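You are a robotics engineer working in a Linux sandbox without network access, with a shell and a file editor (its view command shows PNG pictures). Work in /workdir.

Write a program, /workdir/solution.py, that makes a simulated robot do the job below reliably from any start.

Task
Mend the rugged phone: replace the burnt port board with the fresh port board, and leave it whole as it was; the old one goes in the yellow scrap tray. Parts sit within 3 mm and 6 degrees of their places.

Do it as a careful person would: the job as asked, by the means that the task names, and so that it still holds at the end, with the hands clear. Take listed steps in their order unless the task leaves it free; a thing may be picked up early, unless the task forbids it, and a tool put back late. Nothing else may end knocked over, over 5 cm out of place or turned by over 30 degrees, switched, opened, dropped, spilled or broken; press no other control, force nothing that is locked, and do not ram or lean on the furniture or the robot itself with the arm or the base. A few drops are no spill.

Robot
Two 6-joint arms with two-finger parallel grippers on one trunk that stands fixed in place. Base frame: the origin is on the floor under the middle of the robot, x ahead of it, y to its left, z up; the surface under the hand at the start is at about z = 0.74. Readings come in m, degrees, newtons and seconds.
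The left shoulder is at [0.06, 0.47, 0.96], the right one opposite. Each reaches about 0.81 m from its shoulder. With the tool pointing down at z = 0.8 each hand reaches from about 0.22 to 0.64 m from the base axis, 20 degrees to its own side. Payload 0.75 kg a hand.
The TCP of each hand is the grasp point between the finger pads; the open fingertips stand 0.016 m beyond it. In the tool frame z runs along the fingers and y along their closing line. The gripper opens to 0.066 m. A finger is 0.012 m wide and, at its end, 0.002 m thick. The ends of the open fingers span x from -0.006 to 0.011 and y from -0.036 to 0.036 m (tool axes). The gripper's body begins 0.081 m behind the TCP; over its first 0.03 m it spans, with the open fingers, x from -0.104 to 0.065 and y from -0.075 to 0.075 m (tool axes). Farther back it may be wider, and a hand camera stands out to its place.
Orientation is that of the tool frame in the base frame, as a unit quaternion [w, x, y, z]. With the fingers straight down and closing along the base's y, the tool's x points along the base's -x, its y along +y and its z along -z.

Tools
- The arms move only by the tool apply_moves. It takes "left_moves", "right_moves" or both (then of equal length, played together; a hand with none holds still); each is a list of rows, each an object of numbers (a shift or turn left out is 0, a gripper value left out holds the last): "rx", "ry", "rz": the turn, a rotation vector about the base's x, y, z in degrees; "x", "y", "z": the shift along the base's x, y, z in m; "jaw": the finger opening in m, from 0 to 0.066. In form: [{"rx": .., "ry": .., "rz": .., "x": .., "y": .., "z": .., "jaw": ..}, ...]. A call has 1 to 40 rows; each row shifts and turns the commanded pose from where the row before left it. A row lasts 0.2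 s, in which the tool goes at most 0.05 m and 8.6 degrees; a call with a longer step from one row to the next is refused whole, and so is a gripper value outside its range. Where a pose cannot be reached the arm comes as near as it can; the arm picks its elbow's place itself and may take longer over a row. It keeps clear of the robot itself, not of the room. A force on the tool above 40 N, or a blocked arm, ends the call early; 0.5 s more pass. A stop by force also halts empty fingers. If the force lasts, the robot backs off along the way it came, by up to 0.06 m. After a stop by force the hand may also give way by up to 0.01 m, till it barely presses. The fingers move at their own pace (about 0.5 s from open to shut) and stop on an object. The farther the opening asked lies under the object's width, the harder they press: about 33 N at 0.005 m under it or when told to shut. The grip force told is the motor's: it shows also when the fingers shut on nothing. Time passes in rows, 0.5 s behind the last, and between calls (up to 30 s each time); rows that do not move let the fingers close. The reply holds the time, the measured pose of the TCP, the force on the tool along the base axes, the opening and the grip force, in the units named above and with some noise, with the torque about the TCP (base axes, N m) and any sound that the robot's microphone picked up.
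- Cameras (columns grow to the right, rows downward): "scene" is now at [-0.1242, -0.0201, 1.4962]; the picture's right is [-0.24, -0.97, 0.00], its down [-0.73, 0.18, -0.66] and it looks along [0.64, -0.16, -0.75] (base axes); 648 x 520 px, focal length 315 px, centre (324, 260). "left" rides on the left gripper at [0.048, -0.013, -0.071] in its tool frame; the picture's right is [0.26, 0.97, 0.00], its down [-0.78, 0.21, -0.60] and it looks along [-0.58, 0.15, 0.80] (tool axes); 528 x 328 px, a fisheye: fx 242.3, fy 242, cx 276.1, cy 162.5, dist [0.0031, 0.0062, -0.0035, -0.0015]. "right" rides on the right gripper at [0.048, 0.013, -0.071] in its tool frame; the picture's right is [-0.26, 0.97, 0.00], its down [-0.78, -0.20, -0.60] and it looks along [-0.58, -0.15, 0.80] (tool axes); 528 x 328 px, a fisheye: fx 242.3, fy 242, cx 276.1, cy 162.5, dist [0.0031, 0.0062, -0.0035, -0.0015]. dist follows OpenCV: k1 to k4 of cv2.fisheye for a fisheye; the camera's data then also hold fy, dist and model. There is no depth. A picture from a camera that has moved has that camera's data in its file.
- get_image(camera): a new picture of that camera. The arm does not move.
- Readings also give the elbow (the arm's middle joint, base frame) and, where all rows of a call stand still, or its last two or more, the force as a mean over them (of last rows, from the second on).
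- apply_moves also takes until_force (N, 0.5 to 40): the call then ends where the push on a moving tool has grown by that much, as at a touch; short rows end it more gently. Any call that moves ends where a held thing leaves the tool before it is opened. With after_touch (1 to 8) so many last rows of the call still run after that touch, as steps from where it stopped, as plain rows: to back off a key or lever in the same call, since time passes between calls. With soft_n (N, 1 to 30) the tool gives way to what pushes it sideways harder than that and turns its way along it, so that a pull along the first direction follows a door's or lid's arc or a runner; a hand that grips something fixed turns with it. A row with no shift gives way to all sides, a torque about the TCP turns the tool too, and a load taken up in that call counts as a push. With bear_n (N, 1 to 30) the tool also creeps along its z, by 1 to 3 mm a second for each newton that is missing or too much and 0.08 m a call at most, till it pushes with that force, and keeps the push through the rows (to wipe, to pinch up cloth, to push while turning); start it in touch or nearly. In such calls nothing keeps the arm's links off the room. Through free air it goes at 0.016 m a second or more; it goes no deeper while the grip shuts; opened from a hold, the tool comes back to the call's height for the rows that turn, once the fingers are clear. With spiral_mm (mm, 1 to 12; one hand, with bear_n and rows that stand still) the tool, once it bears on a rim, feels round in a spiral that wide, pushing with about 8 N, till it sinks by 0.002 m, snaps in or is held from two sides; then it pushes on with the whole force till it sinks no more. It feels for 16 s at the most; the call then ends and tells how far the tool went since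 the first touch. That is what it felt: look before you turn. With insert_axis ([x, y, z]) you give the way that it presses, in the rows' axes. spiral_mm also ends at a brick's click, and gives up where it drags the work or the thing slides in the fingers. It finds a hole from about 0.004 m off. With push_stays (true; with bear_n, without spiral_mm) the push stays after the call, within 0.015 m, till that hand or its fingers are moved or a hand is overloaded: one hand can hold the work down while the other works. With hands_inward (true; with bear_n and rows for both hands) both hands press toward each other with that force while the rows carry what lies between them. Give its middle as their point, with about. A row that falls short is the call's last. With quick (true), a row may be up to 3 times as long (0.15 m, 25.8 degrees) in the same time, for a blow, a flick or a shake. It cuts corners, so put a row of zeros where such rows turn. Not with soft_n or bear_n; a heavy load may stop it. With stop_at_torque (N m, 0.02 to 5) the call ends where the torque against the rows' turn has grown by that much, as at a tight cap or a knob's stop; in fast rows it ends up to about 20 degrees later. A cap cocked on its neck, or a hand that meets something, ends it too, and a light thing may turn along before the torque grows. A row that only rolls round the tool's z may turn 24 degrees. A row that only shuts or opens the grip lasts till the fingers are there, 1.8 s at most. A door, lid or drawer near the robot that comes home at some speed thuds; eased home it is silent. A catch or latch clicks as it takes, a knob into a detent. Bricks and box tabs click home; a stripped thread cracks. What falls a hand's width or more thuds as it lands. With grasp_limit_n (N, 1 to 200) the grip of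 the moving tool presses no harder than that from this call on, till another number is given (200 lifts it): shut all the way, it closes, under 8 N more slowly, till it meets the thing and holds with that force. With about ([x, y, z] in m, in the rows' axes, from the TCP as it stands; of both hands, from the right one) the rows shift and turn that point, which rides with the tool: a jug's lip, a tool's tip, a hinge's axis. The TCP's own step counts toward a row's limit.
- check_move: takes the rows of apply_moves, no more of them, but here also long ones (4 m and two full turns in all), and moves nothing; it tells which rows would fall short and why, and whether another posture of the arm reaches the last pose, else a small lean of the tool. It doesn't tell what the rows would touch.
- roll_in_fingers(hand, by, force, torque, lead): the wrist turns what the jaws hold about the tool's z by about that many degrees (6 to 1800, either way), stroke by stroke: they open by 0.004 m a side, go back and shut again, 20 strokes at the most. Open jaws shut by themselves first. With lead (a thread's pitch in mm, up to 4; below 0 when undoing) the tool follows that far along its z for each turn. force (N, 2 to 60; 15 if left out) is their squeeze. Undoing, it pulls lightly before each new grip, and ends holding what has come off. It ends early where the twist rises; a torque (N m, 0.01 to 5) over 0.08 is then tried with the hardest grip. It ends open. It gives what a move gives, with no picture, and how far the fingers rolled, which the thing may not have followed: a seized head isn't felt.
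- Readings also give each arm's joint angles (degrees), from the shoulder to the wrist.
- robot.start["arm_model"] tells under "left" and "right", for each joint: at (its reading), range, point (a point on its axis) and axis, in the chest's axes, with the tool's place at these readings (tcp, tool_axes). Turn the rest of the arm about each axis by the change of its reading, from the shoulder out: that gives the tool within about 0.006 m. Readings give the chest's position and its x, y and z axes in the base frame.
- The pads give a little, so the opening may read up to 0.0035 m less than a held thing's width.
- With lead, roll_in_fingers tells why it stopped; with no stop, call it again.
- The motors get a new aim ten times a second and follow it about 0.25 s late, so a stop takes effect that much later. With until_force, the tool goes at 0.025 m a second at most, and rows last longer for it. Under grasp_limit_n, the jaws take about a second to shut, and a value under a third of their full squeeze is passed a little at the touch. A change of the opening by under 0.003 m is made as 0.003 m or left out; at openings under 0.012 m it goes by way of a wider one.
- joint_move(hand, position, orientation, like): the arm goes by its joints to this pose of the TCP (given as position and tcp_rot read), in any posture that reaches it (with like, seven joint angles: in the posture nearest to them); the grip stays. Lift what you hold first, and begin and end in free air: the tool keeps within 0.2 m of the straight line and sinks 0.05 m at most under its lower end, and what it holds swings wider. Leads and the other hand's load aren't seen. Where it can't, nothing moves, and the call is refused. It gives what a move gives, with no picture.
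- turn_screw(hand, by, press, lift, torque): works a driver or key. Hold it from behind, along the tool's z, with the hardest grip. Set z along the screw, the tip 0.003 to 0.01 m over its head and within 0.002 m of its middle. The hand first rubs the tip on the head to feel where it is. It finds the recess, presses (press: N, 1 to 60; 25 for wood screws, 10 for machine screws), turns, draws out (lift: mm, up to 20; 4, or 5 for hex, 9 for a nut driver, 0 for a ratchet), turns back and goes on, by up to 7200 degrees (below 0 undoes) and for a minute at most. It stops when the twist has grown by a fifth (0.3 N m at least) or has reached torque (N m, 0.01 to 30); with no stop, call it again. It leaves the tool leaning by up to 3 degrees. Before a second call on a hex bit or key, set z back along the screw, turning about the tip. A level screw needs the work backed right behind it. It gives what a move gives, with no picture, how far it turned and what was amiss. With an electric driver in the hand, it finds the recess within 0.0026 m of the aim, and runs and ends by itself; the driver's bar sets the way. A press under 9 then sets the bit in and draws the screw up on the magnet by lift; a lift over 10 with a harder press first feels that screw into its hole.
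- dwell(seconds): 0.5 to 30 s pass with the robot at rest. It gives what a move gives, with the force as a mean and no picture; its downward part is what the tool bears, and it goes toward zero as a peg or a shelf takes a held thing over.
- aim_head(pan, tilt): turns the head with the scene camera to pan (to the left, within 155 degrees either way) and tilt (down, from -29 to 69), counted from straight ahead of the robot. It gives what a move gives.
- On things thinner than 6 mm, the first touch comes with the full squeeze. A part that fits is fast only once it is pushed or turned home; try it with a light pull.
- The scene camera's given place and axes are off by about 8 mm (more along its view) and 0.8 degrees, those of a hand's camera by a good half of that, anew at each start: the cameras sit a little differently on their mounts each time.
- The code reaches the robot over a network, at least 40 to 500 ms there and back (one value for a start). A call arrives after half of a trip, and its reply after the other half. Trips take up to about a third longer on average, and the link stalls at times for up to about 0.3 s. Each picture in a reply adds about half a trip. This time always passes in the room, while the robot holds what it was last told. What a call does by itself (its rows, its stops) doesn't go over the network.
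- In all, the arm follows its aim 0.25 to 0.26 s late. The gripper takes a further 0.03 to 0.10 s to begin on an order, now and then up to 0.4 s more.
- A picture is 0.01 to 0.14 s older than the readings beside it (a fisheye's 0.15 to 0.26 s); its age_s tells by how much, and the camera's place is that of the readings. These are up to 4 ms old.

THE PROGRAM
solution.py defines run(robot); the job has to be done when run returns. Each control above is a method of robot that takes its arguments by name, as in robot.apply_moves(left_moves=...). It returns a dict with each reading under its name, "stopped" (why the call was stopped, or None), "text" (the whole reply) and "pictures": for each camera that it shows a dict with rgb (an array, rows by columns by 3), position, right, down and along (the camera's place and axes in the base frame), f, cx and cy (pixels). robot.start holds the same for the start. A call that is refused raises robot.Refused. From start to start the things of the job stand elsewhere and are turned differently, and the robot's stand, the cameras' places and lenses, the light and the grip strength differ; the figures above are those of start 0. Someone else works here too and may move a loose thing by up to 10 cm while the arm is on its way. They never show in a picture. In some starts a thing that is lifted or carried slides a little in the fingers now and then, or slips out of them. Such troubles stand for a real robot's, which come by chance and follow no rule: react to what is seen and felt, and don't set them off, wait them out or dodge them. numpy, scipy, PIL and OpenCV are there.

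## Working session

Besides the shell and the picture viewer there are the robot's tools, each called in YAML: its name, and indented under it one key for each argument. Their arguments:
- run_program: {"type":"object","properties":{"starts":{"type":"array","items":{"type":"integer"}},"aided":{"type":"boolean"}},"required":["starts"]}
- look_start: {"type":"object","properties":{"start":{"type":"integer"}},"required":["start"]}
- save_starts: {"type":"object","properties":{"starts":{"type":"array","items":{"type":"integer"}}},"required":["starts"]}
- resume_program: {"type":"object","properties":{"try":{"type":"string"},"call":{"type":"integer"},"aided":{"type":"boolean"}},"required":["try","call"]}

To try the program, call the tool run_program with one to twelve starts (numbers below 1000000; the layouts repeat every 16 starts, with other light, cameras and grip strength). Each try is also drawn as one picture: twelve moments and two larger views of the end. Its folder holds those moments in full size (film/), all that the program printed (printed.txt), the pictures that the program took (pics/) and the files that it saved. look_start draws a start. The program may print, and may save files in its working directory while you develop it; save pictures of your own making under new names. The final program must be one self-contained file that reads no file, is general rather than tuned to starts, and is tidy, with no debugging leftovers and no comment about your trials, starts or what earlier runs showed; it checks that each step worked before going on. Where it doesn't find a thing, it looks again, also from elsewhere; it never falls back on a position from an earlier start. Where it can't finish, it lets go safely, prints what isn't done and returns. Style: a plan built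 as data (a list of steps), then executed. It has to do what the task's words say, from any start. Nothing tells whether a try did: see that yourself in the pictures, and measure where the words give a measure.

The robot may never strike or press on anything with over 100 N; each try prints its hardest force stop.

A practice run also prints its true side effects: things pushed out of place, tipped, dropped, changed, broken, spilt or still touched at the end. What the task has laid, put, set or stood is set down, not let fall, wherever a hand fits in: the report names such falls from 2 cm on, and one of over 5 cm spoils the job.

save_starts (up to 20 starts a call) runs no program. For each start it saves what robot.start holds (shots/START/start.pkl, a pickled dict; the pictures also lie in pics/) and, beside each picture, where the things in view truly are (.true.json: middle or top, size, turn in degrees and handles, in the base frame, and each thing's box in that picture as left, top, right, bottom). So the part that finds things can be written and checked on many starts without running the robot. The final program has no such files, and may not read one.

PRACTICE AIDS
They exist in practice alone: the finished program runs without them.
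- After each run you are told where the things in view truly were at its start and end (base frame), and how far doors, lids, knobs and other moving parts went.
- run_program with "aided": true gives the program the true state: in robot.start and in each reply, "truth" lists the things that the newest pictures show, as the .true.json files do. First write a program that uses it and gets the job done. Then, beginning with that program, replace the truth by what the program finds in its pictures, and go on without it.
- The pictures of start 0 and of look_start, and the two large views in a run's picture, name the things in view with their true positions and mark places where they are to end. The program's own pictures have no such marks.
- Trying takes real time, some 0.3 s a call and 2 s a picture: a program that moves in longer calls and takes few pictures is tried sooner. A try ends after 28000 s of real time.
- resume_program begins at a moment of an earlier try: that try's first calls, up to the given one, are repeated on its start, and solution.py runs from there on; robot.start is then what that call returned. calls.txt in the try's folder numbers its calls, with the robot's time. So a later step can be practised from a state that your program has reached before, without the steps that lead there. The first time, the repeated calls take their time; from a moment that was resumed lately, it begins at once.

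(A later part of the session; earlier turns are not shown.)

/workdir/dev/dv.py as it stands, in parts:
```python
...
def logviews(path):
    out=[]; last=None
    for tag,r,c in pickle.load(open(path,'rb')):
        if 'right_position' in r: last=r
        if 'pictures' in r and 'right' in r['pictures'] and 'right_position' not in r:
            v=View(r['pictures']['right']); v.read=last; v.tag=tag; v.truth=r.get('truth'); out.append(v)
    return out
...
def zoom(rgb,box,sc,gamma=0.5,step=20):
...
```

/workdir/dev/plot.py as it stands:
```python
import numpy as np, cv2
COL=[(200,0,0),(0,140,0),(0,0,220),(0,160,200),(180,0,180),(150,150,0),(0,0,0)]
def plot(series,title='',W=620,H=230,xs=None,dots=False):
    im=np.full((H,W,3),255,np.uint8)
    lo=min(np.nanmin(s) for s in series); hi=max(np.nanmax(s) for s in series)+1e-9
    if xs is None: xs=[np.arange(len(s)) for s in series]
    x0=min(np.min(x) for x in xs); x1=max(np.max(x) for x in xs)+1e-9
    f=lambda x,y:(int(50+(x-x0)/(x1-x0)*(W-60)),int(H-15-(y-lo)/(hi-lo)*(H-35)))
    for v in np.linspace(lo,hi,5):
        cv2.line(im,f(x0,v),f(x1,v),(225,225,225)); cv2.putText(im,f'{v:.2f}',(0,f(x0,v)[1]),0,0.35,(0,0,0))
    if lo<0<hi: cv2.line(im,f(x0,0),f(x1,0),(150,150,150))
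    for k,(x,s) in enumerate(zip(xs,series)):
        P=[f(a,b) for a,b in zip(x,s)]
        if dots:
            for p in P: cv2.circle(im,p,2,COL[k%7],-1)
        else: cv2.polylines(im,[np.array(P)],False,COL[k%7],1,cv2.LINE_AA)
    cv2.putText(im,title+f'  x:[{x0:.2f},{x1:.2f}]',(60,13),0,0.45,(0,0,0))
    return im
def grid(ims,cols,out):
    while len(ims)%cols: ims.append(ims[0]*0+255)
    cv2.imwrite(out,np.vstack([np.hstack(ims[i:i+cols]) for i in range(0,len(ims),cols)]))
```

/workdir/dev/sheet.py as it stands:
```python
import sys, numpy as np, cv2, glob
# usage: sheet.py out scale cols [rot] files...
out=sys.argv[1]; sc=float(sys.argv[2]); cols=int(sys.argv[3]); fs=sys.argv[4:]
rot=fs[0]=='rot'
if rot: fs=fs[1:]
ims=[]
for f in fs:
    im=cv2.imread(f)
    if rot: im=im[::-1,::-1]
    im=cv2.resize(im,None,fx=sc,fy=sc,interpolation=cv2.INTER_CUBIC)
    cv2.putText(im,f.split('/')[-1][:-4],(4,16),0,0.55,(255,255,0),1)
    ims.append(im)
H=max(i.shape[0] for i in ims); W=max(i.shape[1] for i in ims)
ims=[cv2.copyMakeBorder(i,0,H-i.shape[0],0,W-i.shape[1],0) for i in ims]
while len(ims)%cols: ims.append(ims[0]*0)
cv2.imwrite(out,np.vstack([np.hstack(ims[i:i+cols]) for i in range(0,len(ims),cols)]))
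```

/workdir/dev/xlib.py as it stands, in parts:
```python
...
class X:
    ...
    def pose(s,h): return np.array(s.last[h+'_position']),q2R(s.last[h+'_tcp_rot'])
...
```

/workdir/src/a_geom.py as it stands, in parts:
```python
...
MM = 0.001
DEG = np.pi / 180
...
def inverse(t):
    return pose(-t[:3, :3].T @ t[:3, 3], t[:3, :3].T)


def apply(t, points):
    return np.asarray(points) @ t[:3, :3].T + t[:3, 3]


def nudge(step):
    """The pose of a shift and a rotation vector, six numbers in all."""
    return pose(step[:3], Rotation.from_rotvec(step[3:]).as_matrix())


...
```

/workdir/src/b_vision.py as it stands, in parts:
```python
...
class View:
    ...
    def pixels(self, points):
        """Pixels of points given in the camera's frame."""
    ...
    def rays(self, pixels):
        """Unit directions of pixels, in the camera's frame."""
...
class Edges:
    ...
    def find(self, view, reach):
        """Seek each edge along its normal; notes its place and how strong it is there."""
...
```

```bash
cd /workdir; ls /tmp/*.pkl /tmp/*.py; ls runs/010_start0 runs/010_start0/pics runs/008_start0/pics; cat dev/xlib.py; cat /tmp/fing.py
```

```text
/tmp/an.py
/tmp/fing.pkl
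/tmp/fing.py
/tmp/poses.pkl
/tmp/poses10.pkl
/tmp/poses2.pkl
/tmp/t.py
runs/008_start0/pics:
000_left.json
000_left.png
000_right.json
000_right.png
000_scene.json
000_scene.png
005_right.json
005_right.png
007_right.json
007_right.png
009_right.json
009_right.png
011_right.json
011_right.png
014_right.json
014_right.png
019_right.json
019_right.png
021_right.json
021_right.png
023_right.json
023_right.png
025_right.json
025_right.png
028_right.json
028_right.png
030_right.json
030_right.png
032_right.json
032_right.png
034_right.json
034_right.png
037_right.json
037_right.png
039_right.json
039_right.png
040_scene.json
040_scene.png

runs/010_start0:
calls.txt
film
film.png
log.pkl
pics
printed.txt
solution.py

runs/010_start0/pics:
054_right.json
054_right.png
064_right.json
064_right.png
066_right.json
066_right.png
069_right.json
069_right.png
071_right.json
071_right.png
073_right.json
073_right.png
076_right.json
076_right.png
078_right.json
078_right.png
080_right.json
080_right.png
083_right.json
083_right.png
085_right.json
085_right.png
088_right.json
088_right.png
090_right.json
090_right.png
091_scene.json
091_scene.png
import numpy as np, cv2, pickle, os
from scipy.spatial.transform import Rotation as Rot
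np.set_printoptions(precision=4, suppress=True, linewidth=160)
def q2R(q): return Rot.from_quat([q[1],q[2],q[3],q[0]]).as_matrix()
def Rz(a): return Rot.from_euler('z',a,degrees=True).as_matrix()
def Ry(a): return Rot.from_euler('y',a,degrees=True).as_matrix()
def Rx(a): return Rot.from_euler('x',a,degrees=True).as_matrix()
DOWN=np.diag([-1.,1,-1])
def tool(yaw=0,pitch=0,roll=0):
    # pitch>0: fingers lean forward (along tool -x)
    return Rz(yaw)@Ry(-pitch)@Rx(roll)@DOWN
class X:
    def __init__(s,robot):
        s.r=robot; s.last=robot.start; s.log=[]; s.n=0
        s.cmd={h:[np.array(s.last[h+'_position']),q2R(s.last[h+'_tcp_rot'])] for h in ('left','right')}
    def pose(s,h): return np.array(s.last[h+'_position']),q2R(s.last[h+'_tcp_rot'])
    def note(s,r,tag,h='right'):
        s.last=r; s.n+=1
        p,R=s.pose(h)
        e=Rot.from_matrix(R@s.cmd[h][1].T).as_rotvec(degrees=True)
        print(f"[{s.n}] {tag} t={r['time']} p={p} p-cmd={(p-s.cmd[h][0])*1000} rot-cmd={e.round(2)} F={r[h+'_force']} T={r[h+'_ft_torque']} w={r[h+'_grip_width']} g={r[h+'_grip_force']} stop={r['stopped']} pics={list(r.get('pictures',{}))}")
        extra=[l for l in r['text'].split('\n') if not l.startswith(('left_','right_','time','chest','head'))]
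        if extra: print('    ',extra)
        s.log.append((tag,r,{k:[a.copy() for a in v] for k,v in s.cmd.items()}))
    def rows(s,h,p,R,step=0.03,ang=6,jaw=None,hold=0):
        p0,R0=s.cmd[h]
        d=np.array(p)-p0; rv=Rot.from_matrix(R@R0.T).as_rotvec(degrees=True)
        n=int(max(1,np.ceil(np.linalg.norm(d)/step),np.ceil(np.linalg.norm(rv)/ang)))
        row=dict(zip(['x','y','z','rx','ry','rz'],map(float,np.r_[d,rv]/n)))
        if jaw is not None: row['jaw']=jaw
        return [dict(row) for _ in range(n)]+[{'x':0.0} for _ in range(hold)]
    def go(s,h,p,R=None,step=0.03,ang=6,jaw=None,hold=0,tag='go',**kw):
        if R is None: R=s.cmd[h][1]
        rows=s.rows(h,p,R,step,ang,jaw,hold)
        s.cmd[h]=[np.array(p,float),R]
        while rows:
            r=s.r.apply_moves(**{h+'_moves':rows[:40]},**kw); rows=rows[40:]
            s.note(r,tag,h)
            if r['stopped']: break
        return r
    def pic(s,cam,tag='pic'):
        r=s.r.get_image(camera=cam)
        s.log.append((tag,r,{k:[a.copy() for a in v] for k,v in s.cmd.items()}))
        return r
    def save(s,name='log.pkl'):
        pickle.dump(s.log,open(name,'wb'))
CAM={'right':(np.array([0.048,0.013,-0.071]),np.array([-0.58,-0.15,0.80])),'left':(np.array([0.048,-0.013,-0.071]),np.array([-0.58,0.15,0.80]))}
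def aim(h,target,dist,R):
    c,a=CAM[h]
    return np.array(target)-R@(c+a*dist)
class Arm:
    def __init__(s,start,h):
        m=start['arm_model'][h]; k=[0,1,3,4,5,6]; s.k=k
        s.at=np.radians(np.array(m['at'])[k]); s.pt=np.array(m['point'])[k]+np.array(start['chest position']); ax=np.array(m['axis'])[k]; s.ax=ax/np.linalg.norm(ax,axis=1,keepdims=True)
        s.tcp=np.array(m['tcp'])+np.array(start['chest position']); s.R=Rot.from_matrix(np.array(m['tool_axes']).T).as_matrix(); s.rng=np.radians(np.array(m['range'])[k])
    def fk(s,q):
        R=np.eye(3); t=np.zeros(3); A=[];P=[]
        for i in range(6):
            A.append(R@s.ax[i]); P.append(R@s.pt[i]+t)
            Ri=Rot.from_rotvec(s.ax[i]*(q[i]-s.at[i])).as_matrix()
            t=t+R@(s.pt[i]-Ri@s.pt[i]); R=R@Ri
        p=R@s.tcp+t; A=np.array(A); P=np.array(P)
        return p,R@s.R,np.vstack([np.cross(A,p-P).T,A.T])
    def ik(s,p,R,q):
        q=np.array(q,float)
        for _ in range(40):
            p0,R0,J=s.fk(q); e=np.r_[p-p0,Rot.from_matrix(R@R0.T).as_rotvec()]
            d=np.linalg.solve(J.T@J+1e-6*np.eye(6),J.T@e); q+=d*min(1,0.3/max(abs(d).max(),1e-9))
            if abs(d).max()<1e-7: break
        return q
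class C(X):
    """dead-band compensating control of the right arm"""
    def __init__(s,robot):
        X.__init__(s,robot); s.A=Arm(robot.start,'right'); s.h='right'
        s.qc=s.q(); s.b=np.zeros(6); s.d=np.radians([0.3,0.75,0.25,0.15,0.05,0.25]); s.quiet=False
    def q(s): return readq(s.A,s.last)
    def send(s,qs,jaw=None,hold=1,tag='go',**kw):
        rows=[]
        for q in qs:
            p,R,_=s.A.fk(q); rows+=s.rows('right',p,R,0.045,8,jaw); s.cmd['right']=[p,R]; s.qc=q
        rows+=[{'x':0.0}]*hold
        while rows:
            r=s.r.apply_moves(right_moves=rows[:40],**kw); rows=rows[40:]
            s.last=r
            if 'reach' in r['text'] or r['stopped']: print('   !!',tag,r['stopped'],[l for l in r['text'].split('\n') if 'reach' in l])
            if r['stopped']: break
        s.log.append((tag,r,{k:[a.copy() for a in v] for k,v in s.cmd.items()}))
        return r
    def ident(s):
        q0=s.q(); v=np.radians([2,2,3,2,2,2]); e=[]
        for sg in (1,-1,1,-1):
            s.send([q0+sg*v*0.5,q0+sg*v],hold=1); e.append(s.q()-s.qc)
        e=np.array(e); print('ident',np.degrees(e).round(2))
        s.b=(e[2]+e[3])/2; s.d=(e[3]-e[2])/2
    def move(s,p,R,step=0.02,ang=6,jaw=None,hold=1,tag='move',**kw):
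        p=np.array(p,float); q=s.q(); p0,R0,_=s.A.fk(q); rv=Rot.from_matrix(R@R0.T).as_rotvec()
        n=int(max(1,np.ceil(np.linalg.norm(p-p0)/step),np.ceil(np.degrees(np.linalg.norm(rv))/ang)))
        qs=[q]
        for i in range(1,n+1): qs.append(s.A.ik(p0+(p-p0)*i/n,Rot.from_rotvec(rv*i/n).as_matrix()@R0,qs[-1]))
        assert max(q[1] for q in qs)<np.radians(67.5) and min(q[2] for q in qs)>np.radians(25),('reach',np.degrees(qs))
        qs=np.array(qs); sg=np.clip(np.diff(qs,axis=0)/np.radians(0.03),-1,1)
        out=[qs[0]-s.b+sg[0]*s.d*0.8]+[qs[i+1]-s.b+sg[i]*s.d for i in range(n)]
        r=s.send(out,jaw,hold,tag,**kw)
        q1=s.q(); moved=(abs(q1-q)>np.radians(0.15))&(np.sign(q1-q)==sg[-1])
        s.b=s.b+moved*(q1-qs[-1])*0.3
        p1,R1=s.pose('right')
        if not s.quiet: print(tag,f"t={r['time']} d={np.linalg.norm(p-p0)*1e3:.1f} err",((p1-p)*1e3).round(1),Rot.from_matrix(R1@R.T).as_rotvec(degrees=True).round(2),'dq',np.degrees(q1-qs[-1]).round(2),'F',r['right_force'],'w',r['right_grip_width'])
        return r

def readq(A,r):
    q0=np.radians(np.array(r['right_joint angles'])[A.k]); p,R,J=A.fk(q0)
    e=np.r_[np.array(r['right_position'])-p,Rot.from_matrix(q2R(r['right_tcp_rot'])@R.T).as_rotvec()]
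    W=1/np.r_[[0.0001]*3,[0.0008]*3]
    return q0+np.linalg.lstsq(np.vstack([J*W[:,None],np.eye(6)/0.0005]),np.r_[e*W,np.zeros(6)],rcond=None)[0]
exec(open('/workdir/dev/dv.py').read())
from xlib import q2R
V=logviews('/workdir/runs/008_start0/log.pkl')[:5]
def toolpose(r): return pose(r['right_position'],q2R(r['right_tcp_rot']))
ST=[pickle.load(open(f'/workdir/shots/{s}/start.pkl','rb')) for s in range(16)]
Ms=np.array([as_step(inverse(toolpose(s))@View(s['pictures']['right']).told) for s in ST]); print(Ms.mean(0)/spread(1,1),Ms.std(0)/spread(1,1))
print([(s['pictures']['right']['f'],s['pictures']['right']['cx'],s['pictures']['right']['cy']) for s in ST[:6]])
M0=nudge(Ms.mean(0))
# hand frame: origin between the fingertips; g = (half tip width, back slope, outer slope x, outer slope y, tip thickness, gap offset)
def wires(g,w):
    hw,sb,sx,sy,th,go=g; P=[];T=[];S=[]
    for s in (-1,1):
        y=s*(w*500+go)
        for a,b,n,sg in (((-hw-sb*3,y,-3),(-hw-sb*70,y,-70),30,1),((hw*0.7,y,0),(-hw*0.7,y,0),5,1),((hw+sx*36,y+s*(th+sy*36),-36),(hw+sx*2,y+s*(th+sy*2),-2),24,1)):
            P.append(np.linspace(a,b,n)); d=np.subtract(b,a); T.append(np.tile(d/np.linalg.norm(d)*s,(n,1)))
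    return np.vstack(P)*MM,np.vstack(T)
class WE(Edges):
    def __init__(s,v,M,g,w):
        P,T=wires(g,w); L=inverse(M); px=v.pixels(apply(L,P)); al=v.pixels(apply(L,P+T*1e-4))-px
        s.normals=al[:,::-1]*(1,-1)/np.linalg.norm(al,axis=1,keepdims=True)*SG; s.pixels=px; s.sizes=np.full(len(P),1.0); s.filters=np.full((len(P),3),1/3**.5)@COLOUR_WEIGHT
SG=1
pts={0.05:dict(A=[(213.5,131.5),(331.5,103)],B=[(221.7,147.5),(334,125)]),0.02:dict(A=[(246,123),(295,110.5)],B=[(253.5,140),(299.5,128)])}
def r0(x):
    M=pose(x[:3]*MM,M0[:3,:3]); o=[]
    for w,d in pts.items():
        for k,sx in (('A',1),('B',-1)):
            o.append(V[0].pixels(apply(inverse(M),np.array([[sx*x[3],-w*500,0],[sx*x[3],w*500,0]])*MM))-d[k])
    return np.concatenate(o).ravel()
s=least_squares(r0,[48,13,-87,4]); print(s.x,s.fun.round(1))
M=pose(s.x[:3]*MM,M0[:3,:3])
def linefit(tip,px,y,w):
    r=V[0].rays(px)@M[:3,:3].T; t=(y-M[1,3])/r[1]; return (M[:3,3]+t*r)/MM
print('back',linefit(0,(211,237),-0.025,0),linefit(0,(207,327),-0.025,0),linefit(0,(248,246),-0.01,0))
def r1(x):
    o=[]
    for w,sg,px in ((0.05,-1,(96,214)),(0.05,1,(472,139)),(0.02,-1,(124,208)),(0.02,1,(416,151))):
        a=np.array([s.x[3],sg*w*500,0])*MM; d=np.array([x[0],sg*x[1],-1]); n=np.cross(a-M[:3,3],d); o.append(n@(V[0].rays(px)@M[:3,:3].T)/np.linalg.norm(n)*242)
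    return o
s1=least_squares(r1,[0.2,0.3]); print(s1.x,s1.fun)
b=linefit(0,(207,327),-0.025,0)
g=np.array([s.x[3],(b[0]+s.x[3])/b[2],s1.x[0],s1.x[1],0.3,0])
e=WE(V[1],M,g,0.05); e.find(V[1],4); a=e.weights.sum(); SG=-1; e=WE(V[1],M,g,0.05); e.find(V[1],4); SG=1 if a>e.weights.sum() else -1; print('SG',SG)
for reach in (5,3,2):
    E=[WE(v,M,g,v.read['right_grip_width']) for v in V[:4]]
    for e,v in zip(E,V): e.find(v,reach)
    def res(x):
        L=inverse(pose(x[:3]*MM,nudge(np.r_[0,0,0,x[3:6]*DEG])[:3,:3]@M0[:3,:3]))
        return np.concatenate([((v.pixels(apply(L,wires(x[6:],v.read['right_grip_width'])[0]))-e.targets)*e.normals).sum(1)*e.weights for e,v in zip(E,V)]+[[x[4]*3]])
    s=least_squares(res,np.r_[M[:3,3]/MM,0,0,0,g],loss='cauchy',f_scale=0.4); x=s.x; g=x[6:]; M=pose(x[:3]*MM,nudge(np.r_[0,0,0,x[3:6]*DEG])[:3,:3]@M0[:3,:3])
    print(x,np.median(abs(s.fun[s.fun!=0])),np.sqrt(np.diag(np.linalg.inv(s.jac.T@s.jac)))*0.2)
pickle.dump((M,g,M0),open('/tmp/fing.pkl','wb'))
# silhouette of the finger bases, seen on the inner plane and far side
for px in [(134,214),(100,217),(88,228),(83,248),(86,268),(95,286),(83,327)]: print('inner plane',px,linefit(0,px,-0.025,0))
```

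```bash
cd /workdir; python3 dev/sheet.py pics/s1.png 1.0 3 rot runs/010_start0/pics/*right.png; python3 -c "
import cv2; print(cv2.imread('/workdir/pics/s1.png').shape)"
```

```text
(1640, 1584, 3)
```

View /workdir/pics/s1.png

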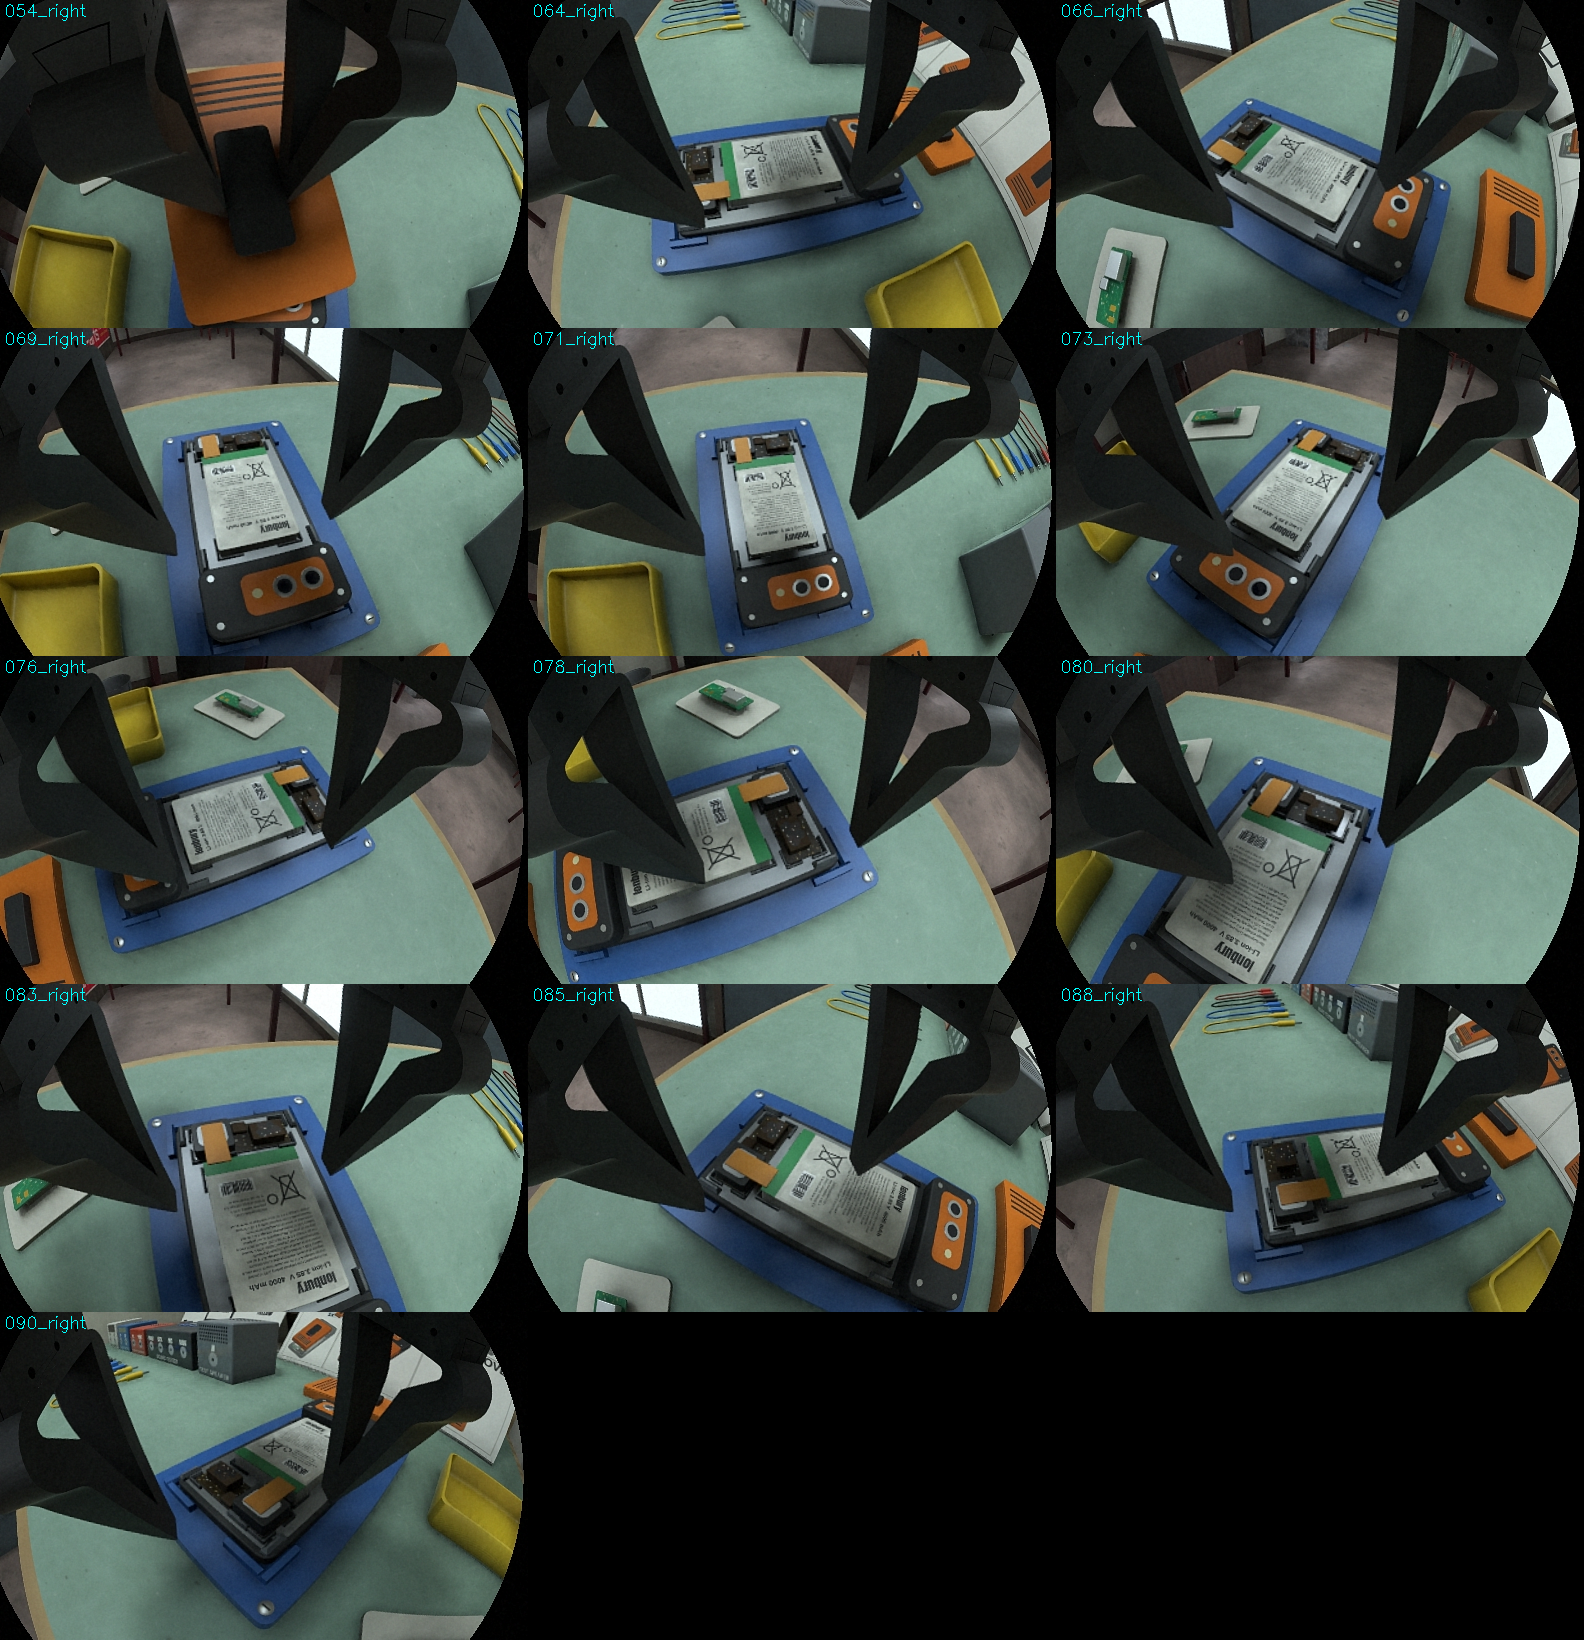

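```bash
cd /workdir; cat > /tmp/z.py <<'E'
exec(open('/workdir/dev/dv.py').read())
V=logviews('/workdir/runs/008_start0/log.pkl')[:5]
print([v.read['right_grip_width'] for v in V])
ims=[zoom(v.rgb,(0,60,528,328),1.5,0.5,40) for v in V]
ims.append(ims[0]*0)
cv2.imwrite('/workdir/pics/s1.png',np.vstack([np.hstack(ims[i:i+2]) for i in (0,2,4)]))
ims=[zoom(V[i].rgb,b,8,0.45,10) for i,b in ((1,(180,115,240,175)),(1,(310,90,370,150)),(4,(240,100,300,160)),(2,(200,110,260,170)),(2,(290,95,350,155)),(3,(240,100,300,160)))]
cv2.imwrite('/workdir/pics/s2.png',np.vstack([np.hstack(ims[:3]),np.hstack(ims[3:])]))
E
python3 /tmp/z.py
```

```text
[0.066, 0.05, 0.035, 0.02, 0.0]
```

View /workdir/pics/s1.png

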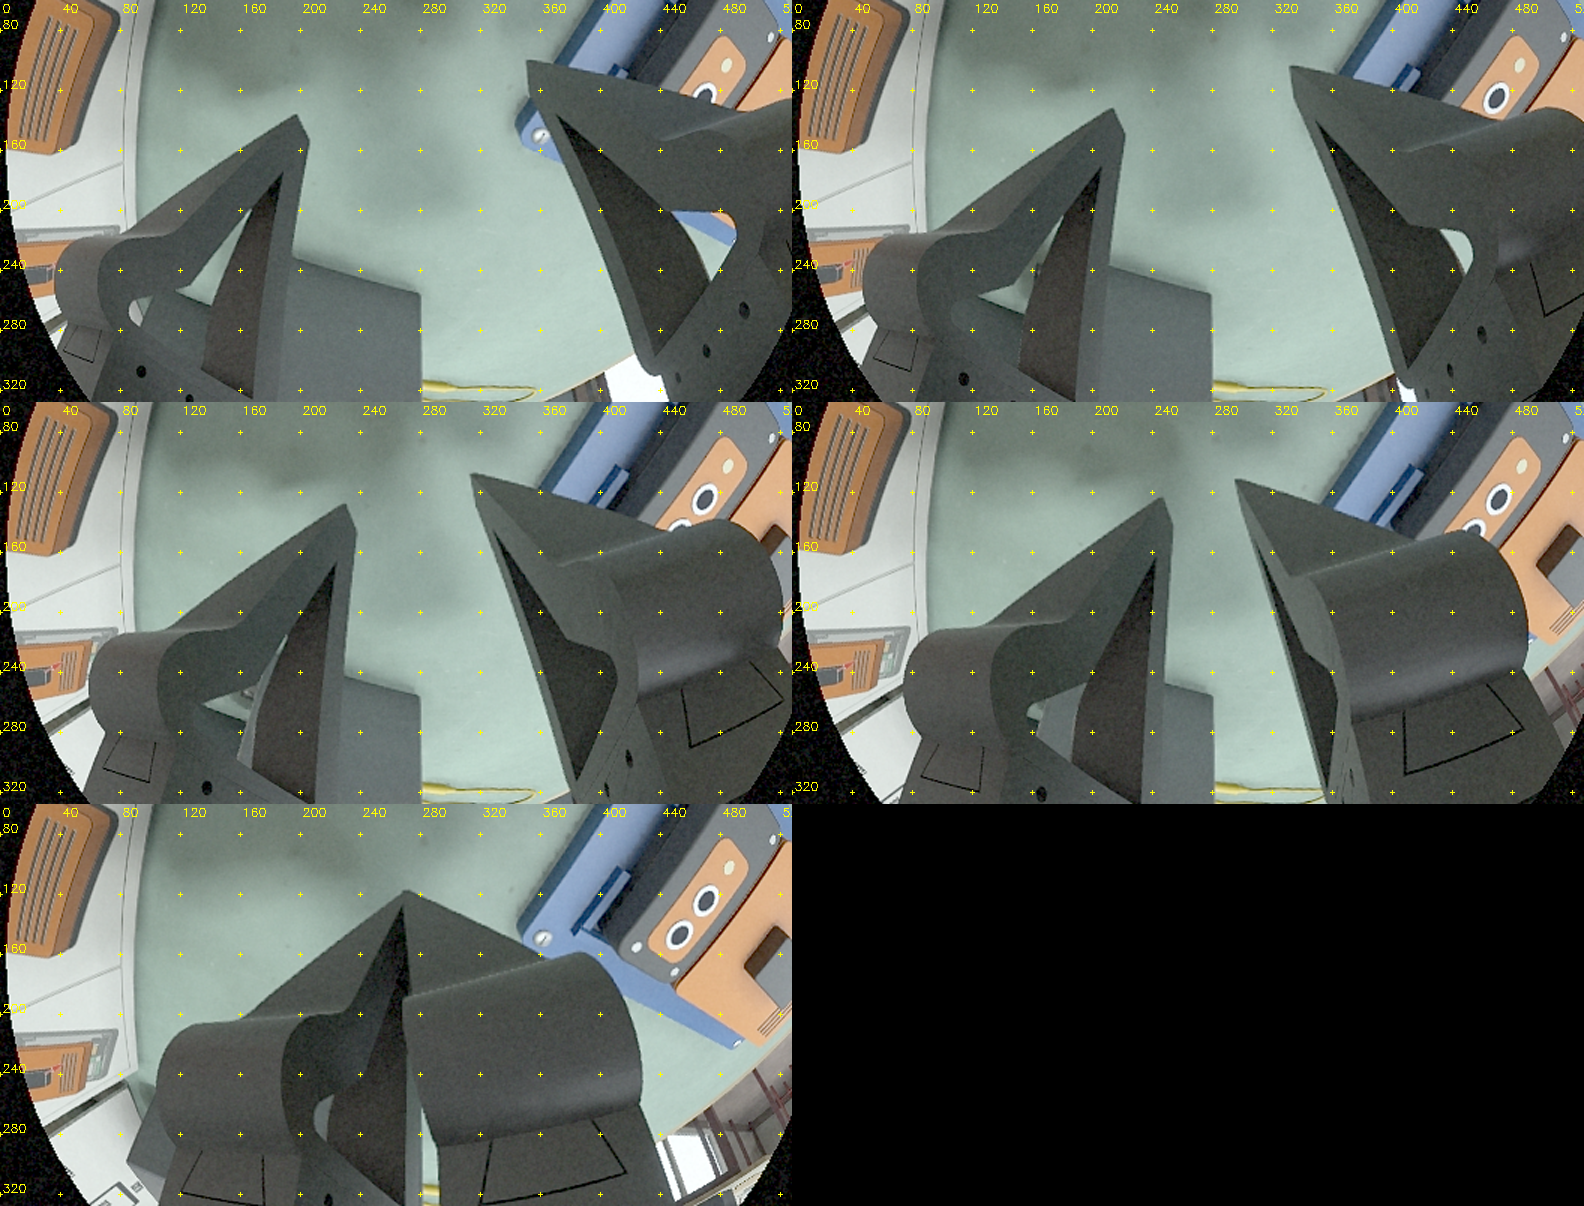

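View /workdir/pics/s2.png

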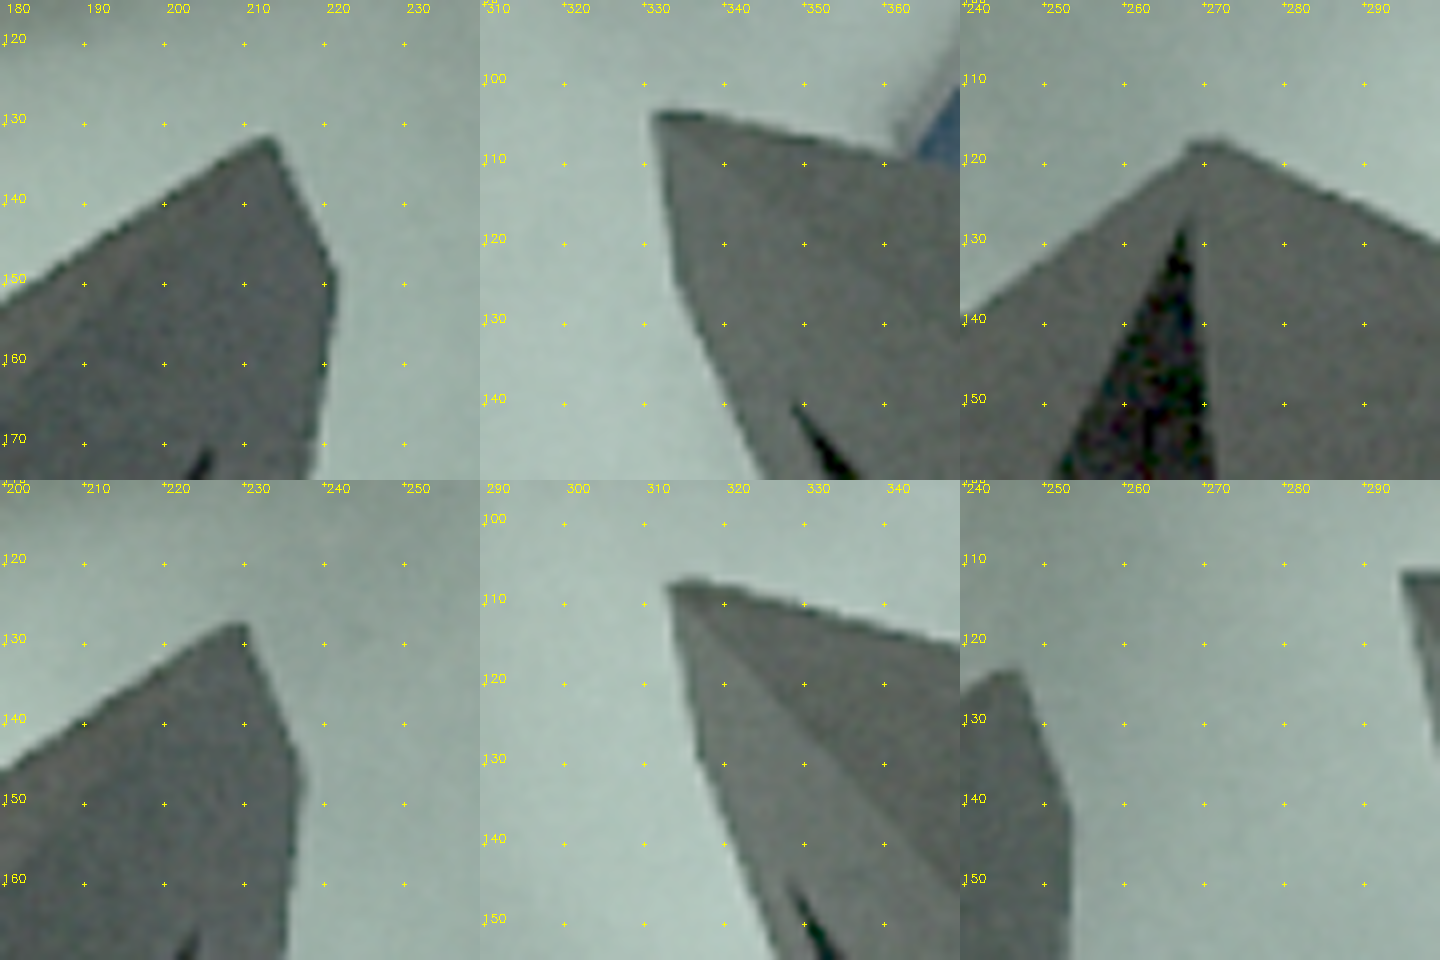

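```bash
cd /workdir; cat > /tmp/fing2.py <<'E'
exec(open('/workdir/dev/dv.py').read())
from xlib import q2R
V=logviews('/workdir/runs/008_start0/log.pkl')[:5]
M0=pickle.load(open('/tmp/fing.pkl','rb'))[2]
def segs(g):
    hw,by,bz,cx,cy,dx,dy,ex,ey,ay=g
    A=np.array([hw,ay,0]);B=np.array([-hw,by,bz]);C=np.array([cx,cy,-70]);D=np.array([dx,dy,0]);E=np.array([ex,ey,-36])
    return [(B+(C-B)*0.03,C,30),(A+(B-A)*0.15,A+(B-A)*0.85,6),(E,D+(E-D)*0.04,24)]
def wires(g,w):
    P=[];T=[]
    for s in (-1,1):
        for a,b,n in segs(g):
            P.append((np.linspace(a,b,n)+(0,w*500,0))*(1,s,1)); d=np.subtract(b,a)*(1,s,1); T.append(np.tile(d/np.linalg.norm(d)*s,(n,1)))
    return np.vstack(P)*MM,np.vstack(T)
class WE(Edges):
    def __init__(s,v,M,g,w):
        P,T=wires(g,w); L=inverse(M); px=v.pixels(apply(L,P)); al=v.pixels(apply(L,P+T*1e-4))-px
        s.normals=-al[:,::-1]*(1,-1)/np.linalg.norm(al,axis=1,keepdims=True); s.pixels=px; s.sizes=np.full(len(P),1.0); s.filters=np.full((len(P),3),1/3**.5)@COLOUR_WEIGHT
if __name__=='__main__':
  M=pose(np.array([45.05,13.15,-88.2])*MM,M0[:3,:3]); g=np.array([4.47,0,0,-15,0.5,4.47,1,12.4,15.5,0])
  x=np.r_[M[:3,3]/MM,0,0,0,g]
  def Mof(x): return pose(x[:3]*MM,nudge(np.r_[0,0,0,x[3:6]*DEG])[:3,:3]@M0[:3,:3])
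  for reach in (8,5,3,2,2):
    E=[WE(v,M,g,v.read['right_grip_width']) for v in V]
    for e,v in zip(E,V): e.find(v,reach)
    E[4].weights[:36]=0; E[4].weights[60:96]=0; E[4].weights[36:44]=0;E[4].weights[96:104]=0
    def res(x):
        L=inverse(Mof(x))
        pts=[(V[1].pixels(apply(L,np.array([sx*x[6],s*(25+(x[15] if sx>0 else x[7])),0 if sx>0 else x[8]])*MM))-p)*2 for sx,s,p in ((1,-1,(213.3,131.5)),(1,1,(330.7,103.3)),(-1,-1,(221.7,148.5)),(-1,1,(334,125)))]
        return np.concatenate([((v.pixels(apply(L,wires(x[6:],v.read['right_grip_width'])[0]))-e.targets)*e.normals).sum(1)*e.weights for e,v in zip(E,V)]+pts+[x[3:6]*[0.5,5,0.5],[x[8]*1,x[7]-x[15]]])
    s=least_squares(res,x,loss='cauchy',f_scale=0.4); x=s.x; g=x[6:]; M=Mof(x)
    print(x,np.median(abs(s.fun[s.fun!=0])));
  print(np.sqrt(np.diag(np.linalg.inv(s.jac.T@s.jac)))*0.2)
  pickle.dump((M,g,M0),open('/tmp/fing2.pkl','wb'))
  ims=[]
  for v in V:
    im=cv2.resize((255*(v.rgb[...,::-1]/255.)**0.5).astype(np.uint8),None,fx=2,fy=2,interpolation=cv2.INTER_CUBIC)
    e=WE(v,M,g,v.read['right_grip_width']); e.find(v,2); er=((e.pixels-e.targets)*e.normals).sum(1)
    for p,w,r in zip(e.pixels,e.weights,er): cv2.circle(im,tuple((((p+0.5)*2-0.5)*16).round().astype(int)),20,(0,255,0) if w>0 and abs(r)<0.4 else (0,255,255) if w>0 and abs(r)<1 else (255,0,255),-1,cv2.LINE_AA,4)
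    ims.append(im[160:,120:940])
  cv2.imwrite('/workdir/pics/s1.png',np.vstack([np.hstack(ims[:2]),np.hstack(ims[3:5])]))
E
python3 /tmp/fing2.py
```

```text
[ 45.6849  13.0611 -88.7223  -0.0214   0.0023  -0.3008   4.8405  -0.2318  -0.6104 -27.8522   5.8722   4.6933   1.268   11.6781  17.4629   0.1077] 0.12252750759677666
[ 45.7242  13.1521 -88.5055   0.0351   0.0007  -0.3017   4.9982  -0.0882  -0.064  -31.064    7.1001   4.7113   1.5109  11.6573  17.7456   0.0108] 0.1017985340845548
[ 45.7345  13.1065 -88.5151   0.0154   0.0003  -0.3185   5.0052  -0.0902  -0.0561 -31.0986   7.1178   4.7089   1.5203  11.665   17.7409   0.0142] 0.09086870408136982
[ 45.7301  13.1095 -88.5006   0.0194   0.0003  -0.3206   5.0087  -0.09    -0.0463 -31.1197   7.1256   4.7063   1.5278  11.6528  17.7674   0.0091] 0.0886657822364121
[ 45.7305  13.1075 -88.5022   0.0186   0.0003  -0.3212   5.0082  -0.0903  -0.0489 -31.1177   7.1248   4.7088   1.5186  11.6501  17.7757   0.0099] 0.08959991173195223
[0.0887 0.0895 0.1585 0.0455 0.04   0.0338 0.0444 0.0271 0.1428 0.2125 0.0618 0.07   0.1577 0.0811 0.1686 0.0447]
```

View /workdir/pics/s1.png

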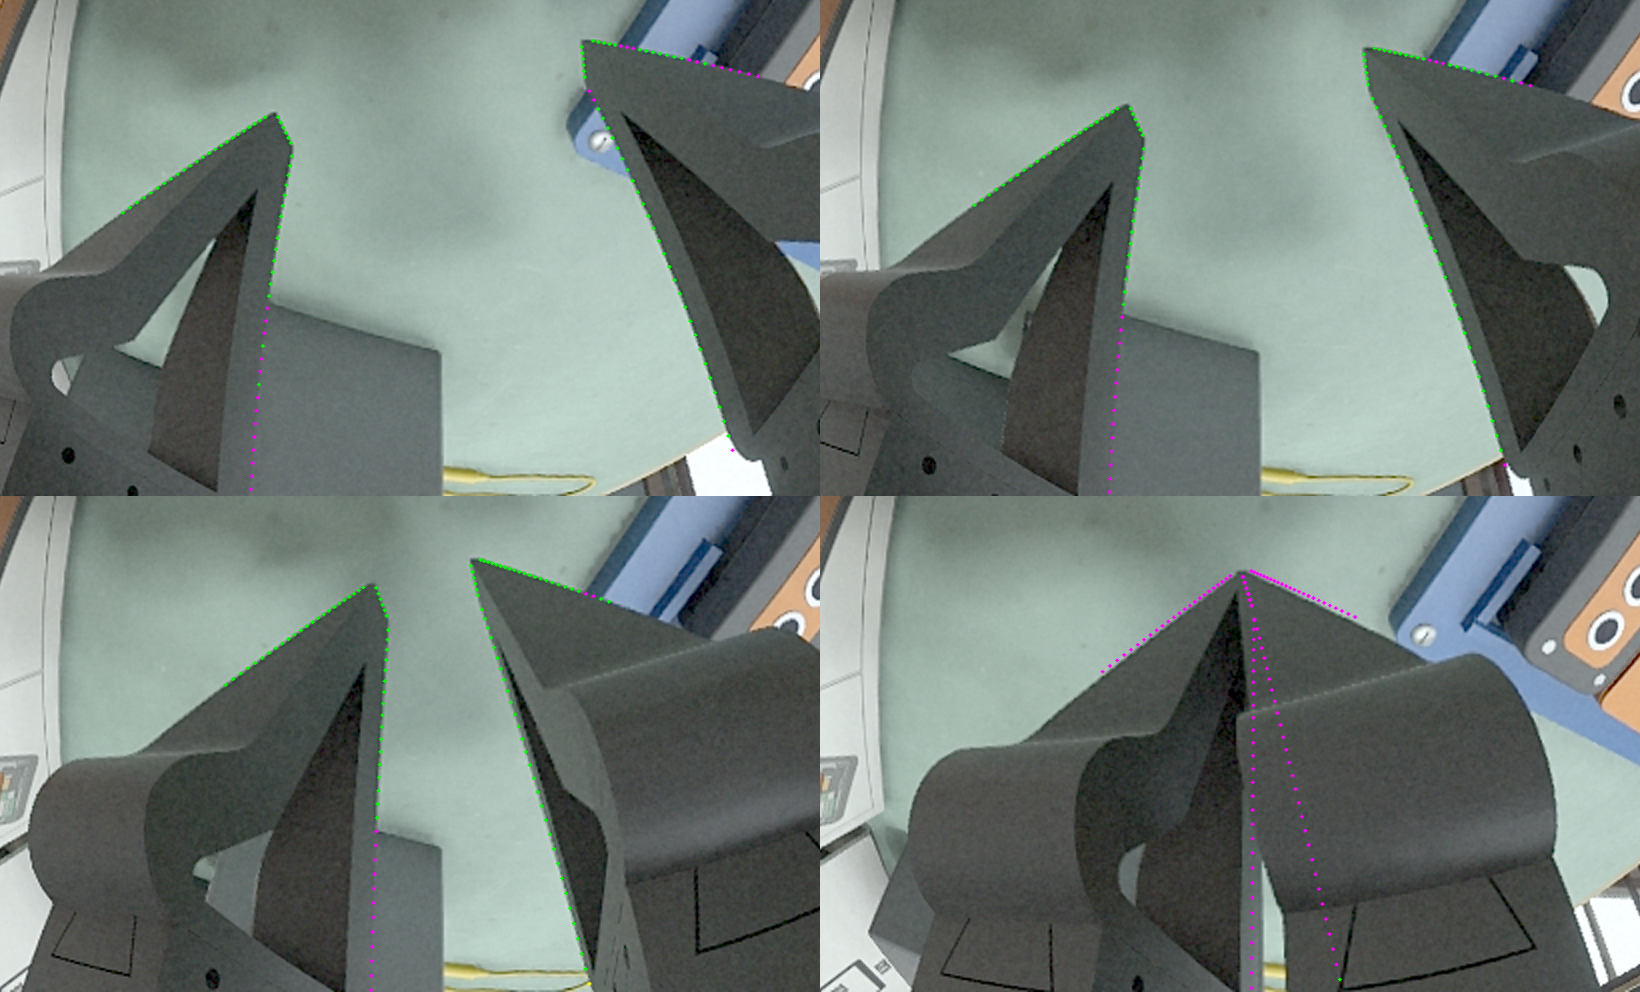

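```bash
cd /workdir; cat > /tmp/fing3.py <<'E'
__name__='x'
exec(open('/tmp/fing2.py').read())
M,g,M0=pickle.load(open('/tmp/fing2.pkl','rb'))
def onplane(px,s,w,off=0,k=0.1):
    r=V[0].rays(px)@M[:3,:3].T; o=M[:3,3]/MM
    # s*y = w/2+off-k*z
    t=(w/2+off-k*o[2]-s*o[1])/(s*r[1]+k*r[2]); p=o+t*r; p[1]=s*p[1]-w/2; return p
for px in [(134,214),(100,217),(88,228),(83,248),(86,268),(95,286),(83,327)]: print('L50 inner',px,onplane(px,-1,50).round(1))
for px in [(190,200),(165,202),(152,213),(148,235),(150,255),(160,275),(150,327)]: print('L0 inner',px,onplane(px,-1,-2).round(1))
for px in [(178,202),(150,205),(136,216),(132,238),(134,260),(142,282)]: print('L20 inner',px,onplane(px,-1,20).round(1))
for off in (15,20,25,30):
  print(off,[onplane(px,-1,50,off,0).round(1) for px in [(75,217),(55,222),(45,240),(44,255),(52,272),(28,327)]])
  print(off,[onplane(px,1,20,off,0).round(1) for px in [(445,146),(470,160),(487,190),(490,215),(487,237)]])
  print(off,[onplane(px,1,-2,off,0).round(1) for px in [(385,158),(410,175),(426,210),(428,235),(427,260),(455,327)]])
E
python3 /tmp/fing3.py
```

```text
L50 inner (134, 214) [ 15.1   5.5 -54.9]
L50 inner (100, 217) [ 22.5   6.2 -62.5]
L50 inner (88, 228) [ 23.4   6.6 -66.4]
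L50 inner (83, 248) [ 22.    7.  -70.4]
L50 inner (86, 268) [ 19.2   7.3 -73.3]
L50 inner (95, 286) [ 15.3   7.5 -75.3]
L50 inner (83, 327) [ 14.    8.5 -84.6]
L0 inner (190, 200) [ 24.9   6.4 -64.5]
L0 inner (165, 202) [ 29.    6.9 -68.7]
L0 inner (152, 213) [ 29.9   7.1 -71.4]
L0 inner (148, 235) [ 28.9   7.4 -74. ]
L0 inner (150, 255) [ 27.4   7.6 -75.7]
L0 inner (160, 275) [ 24.6   7.7 -76.8]
L0 inner (150, 327) [ 23.2   8.3 -83.2]
L20 inner (178, 202) [ 17.    5.5 -55.3]
L20 inner (150, 205) [ 22.9   6.2 -61.7]
L20 inner (136, 216) [ 24.3   6.6 -65.6]
L20 inner (132, 238) [ 22.9   6.9 -69.1]
L20 inner (134, 260) [ 20.5   7.2 -71.9]
L20 inner (142, 282) [ 16.9   7.4 -74.1]
15 [array([ 23.8,  15. , -62.9]), array([ 27.3,  15. , -67.7]), array([ 27.1,  15. , -72.6]), array([ 25.6,  15. , -75.3]), array([ 22.1,  15. , -77.1]), array([ 22.5,  15. , -91. ])]
15 [array([ 33. ,  15. , -73.5]), array([ 34.1,  15. , -77.1]), array([ 33.5,  15. , -79.8]), array([ 32.2,  15. , -81. ]), array([ 30.5,  15. , -81.8])]
15 [array([ 43.8,  15. , -86.2]), array([ 44.1,  15. , -86.9]), array([ 44.1,  15. , -87.3]), array([ 43.9,  15. , -87.5]), array([ 43.6,  15. , -87.6]), array([ 43.7,  15. , -88.3])]
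20 [array([ 21.7,  20. , -60.4]), array([ 25.6,  20. , -65.7]), array([ 25.3,  20. , -71.1]), array([ 23.7,  20. , -74.1]), array([ 19.9,  20. , -76. ]), array([ 20.3,  20. , -91.2])]
20 [array([ 27.6,  20. , -67.2]), array([ 29.2,  20. , -72.3]), array([ 28.3,  20. , -76.1]), array([ 26.5,  20. , -77.9]), array([ 24.1,  20. , -79. ])]
20 [array([ 33.2,  20. , -73.5]), array([ 35.2,  20. , -78.1]), array([ 34.7,  20. , -80.7]), array([ 33.5,  20. , -81.6]), array([ 31.9,  20. , -82.4]), array([ 32.4,  20. , -87.1])]
25 [array([ 19.6,  25. , -58. ]), array([ 23.8,  25. , -63.8]), array([ 23.6,  25. , -69.6]), array([ 21.8,  25. , -72.8]), array([ 17.7,  25. , -75. ]), array([ 18.1,  25. , -91.5])]
25 [array([ 22.3,  25. , -60.9]), array([ 24.4,  25. , -67.5]), array([ 23.2,  25. , -72.4]), array([ 20.8,  25. , -74.7]), array([ 17.7,  25. , -76.1])]
25 [array([ 22.5,  25. , -60.8]), array([ 26.3,  25. , -69.3]), array([ 25.4,  25. , -74.1]), array([ 23.1,  25. , -75.8]), array([ 20.2,  25. , -77.3]), array([ 21.1,  25. , -86. ])]
30 [array([ 17.6,  30. , -55.6]), array([ 22.1,  30. , -61.8]), array([ 21.8,  30. , -68.1]), array([ 19.9,  30. , -71.6]), array([ 15.5,  30. , -73.9]), array([ 15.9,  30. , -91.7])]
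30 [array([ 16.9,  30. , -54.6]), array([ 19.5,  30. , -62.7]), array([ 18. ,  30. , -68.7]), array([ 15.1,  30. , -71.6]), array([ 11.3,  30. , -73.3])]
30 [array([ 11.9,  30. , -48.1]), array([ 17.4,  30. , -60.4]), array([ 16.1,  30. , -67.4]), array([ 12.8,  30. , -69.9]), array([  8.4,  30. , -72.1]), array([  9.9,  30. , -84.8])]
```

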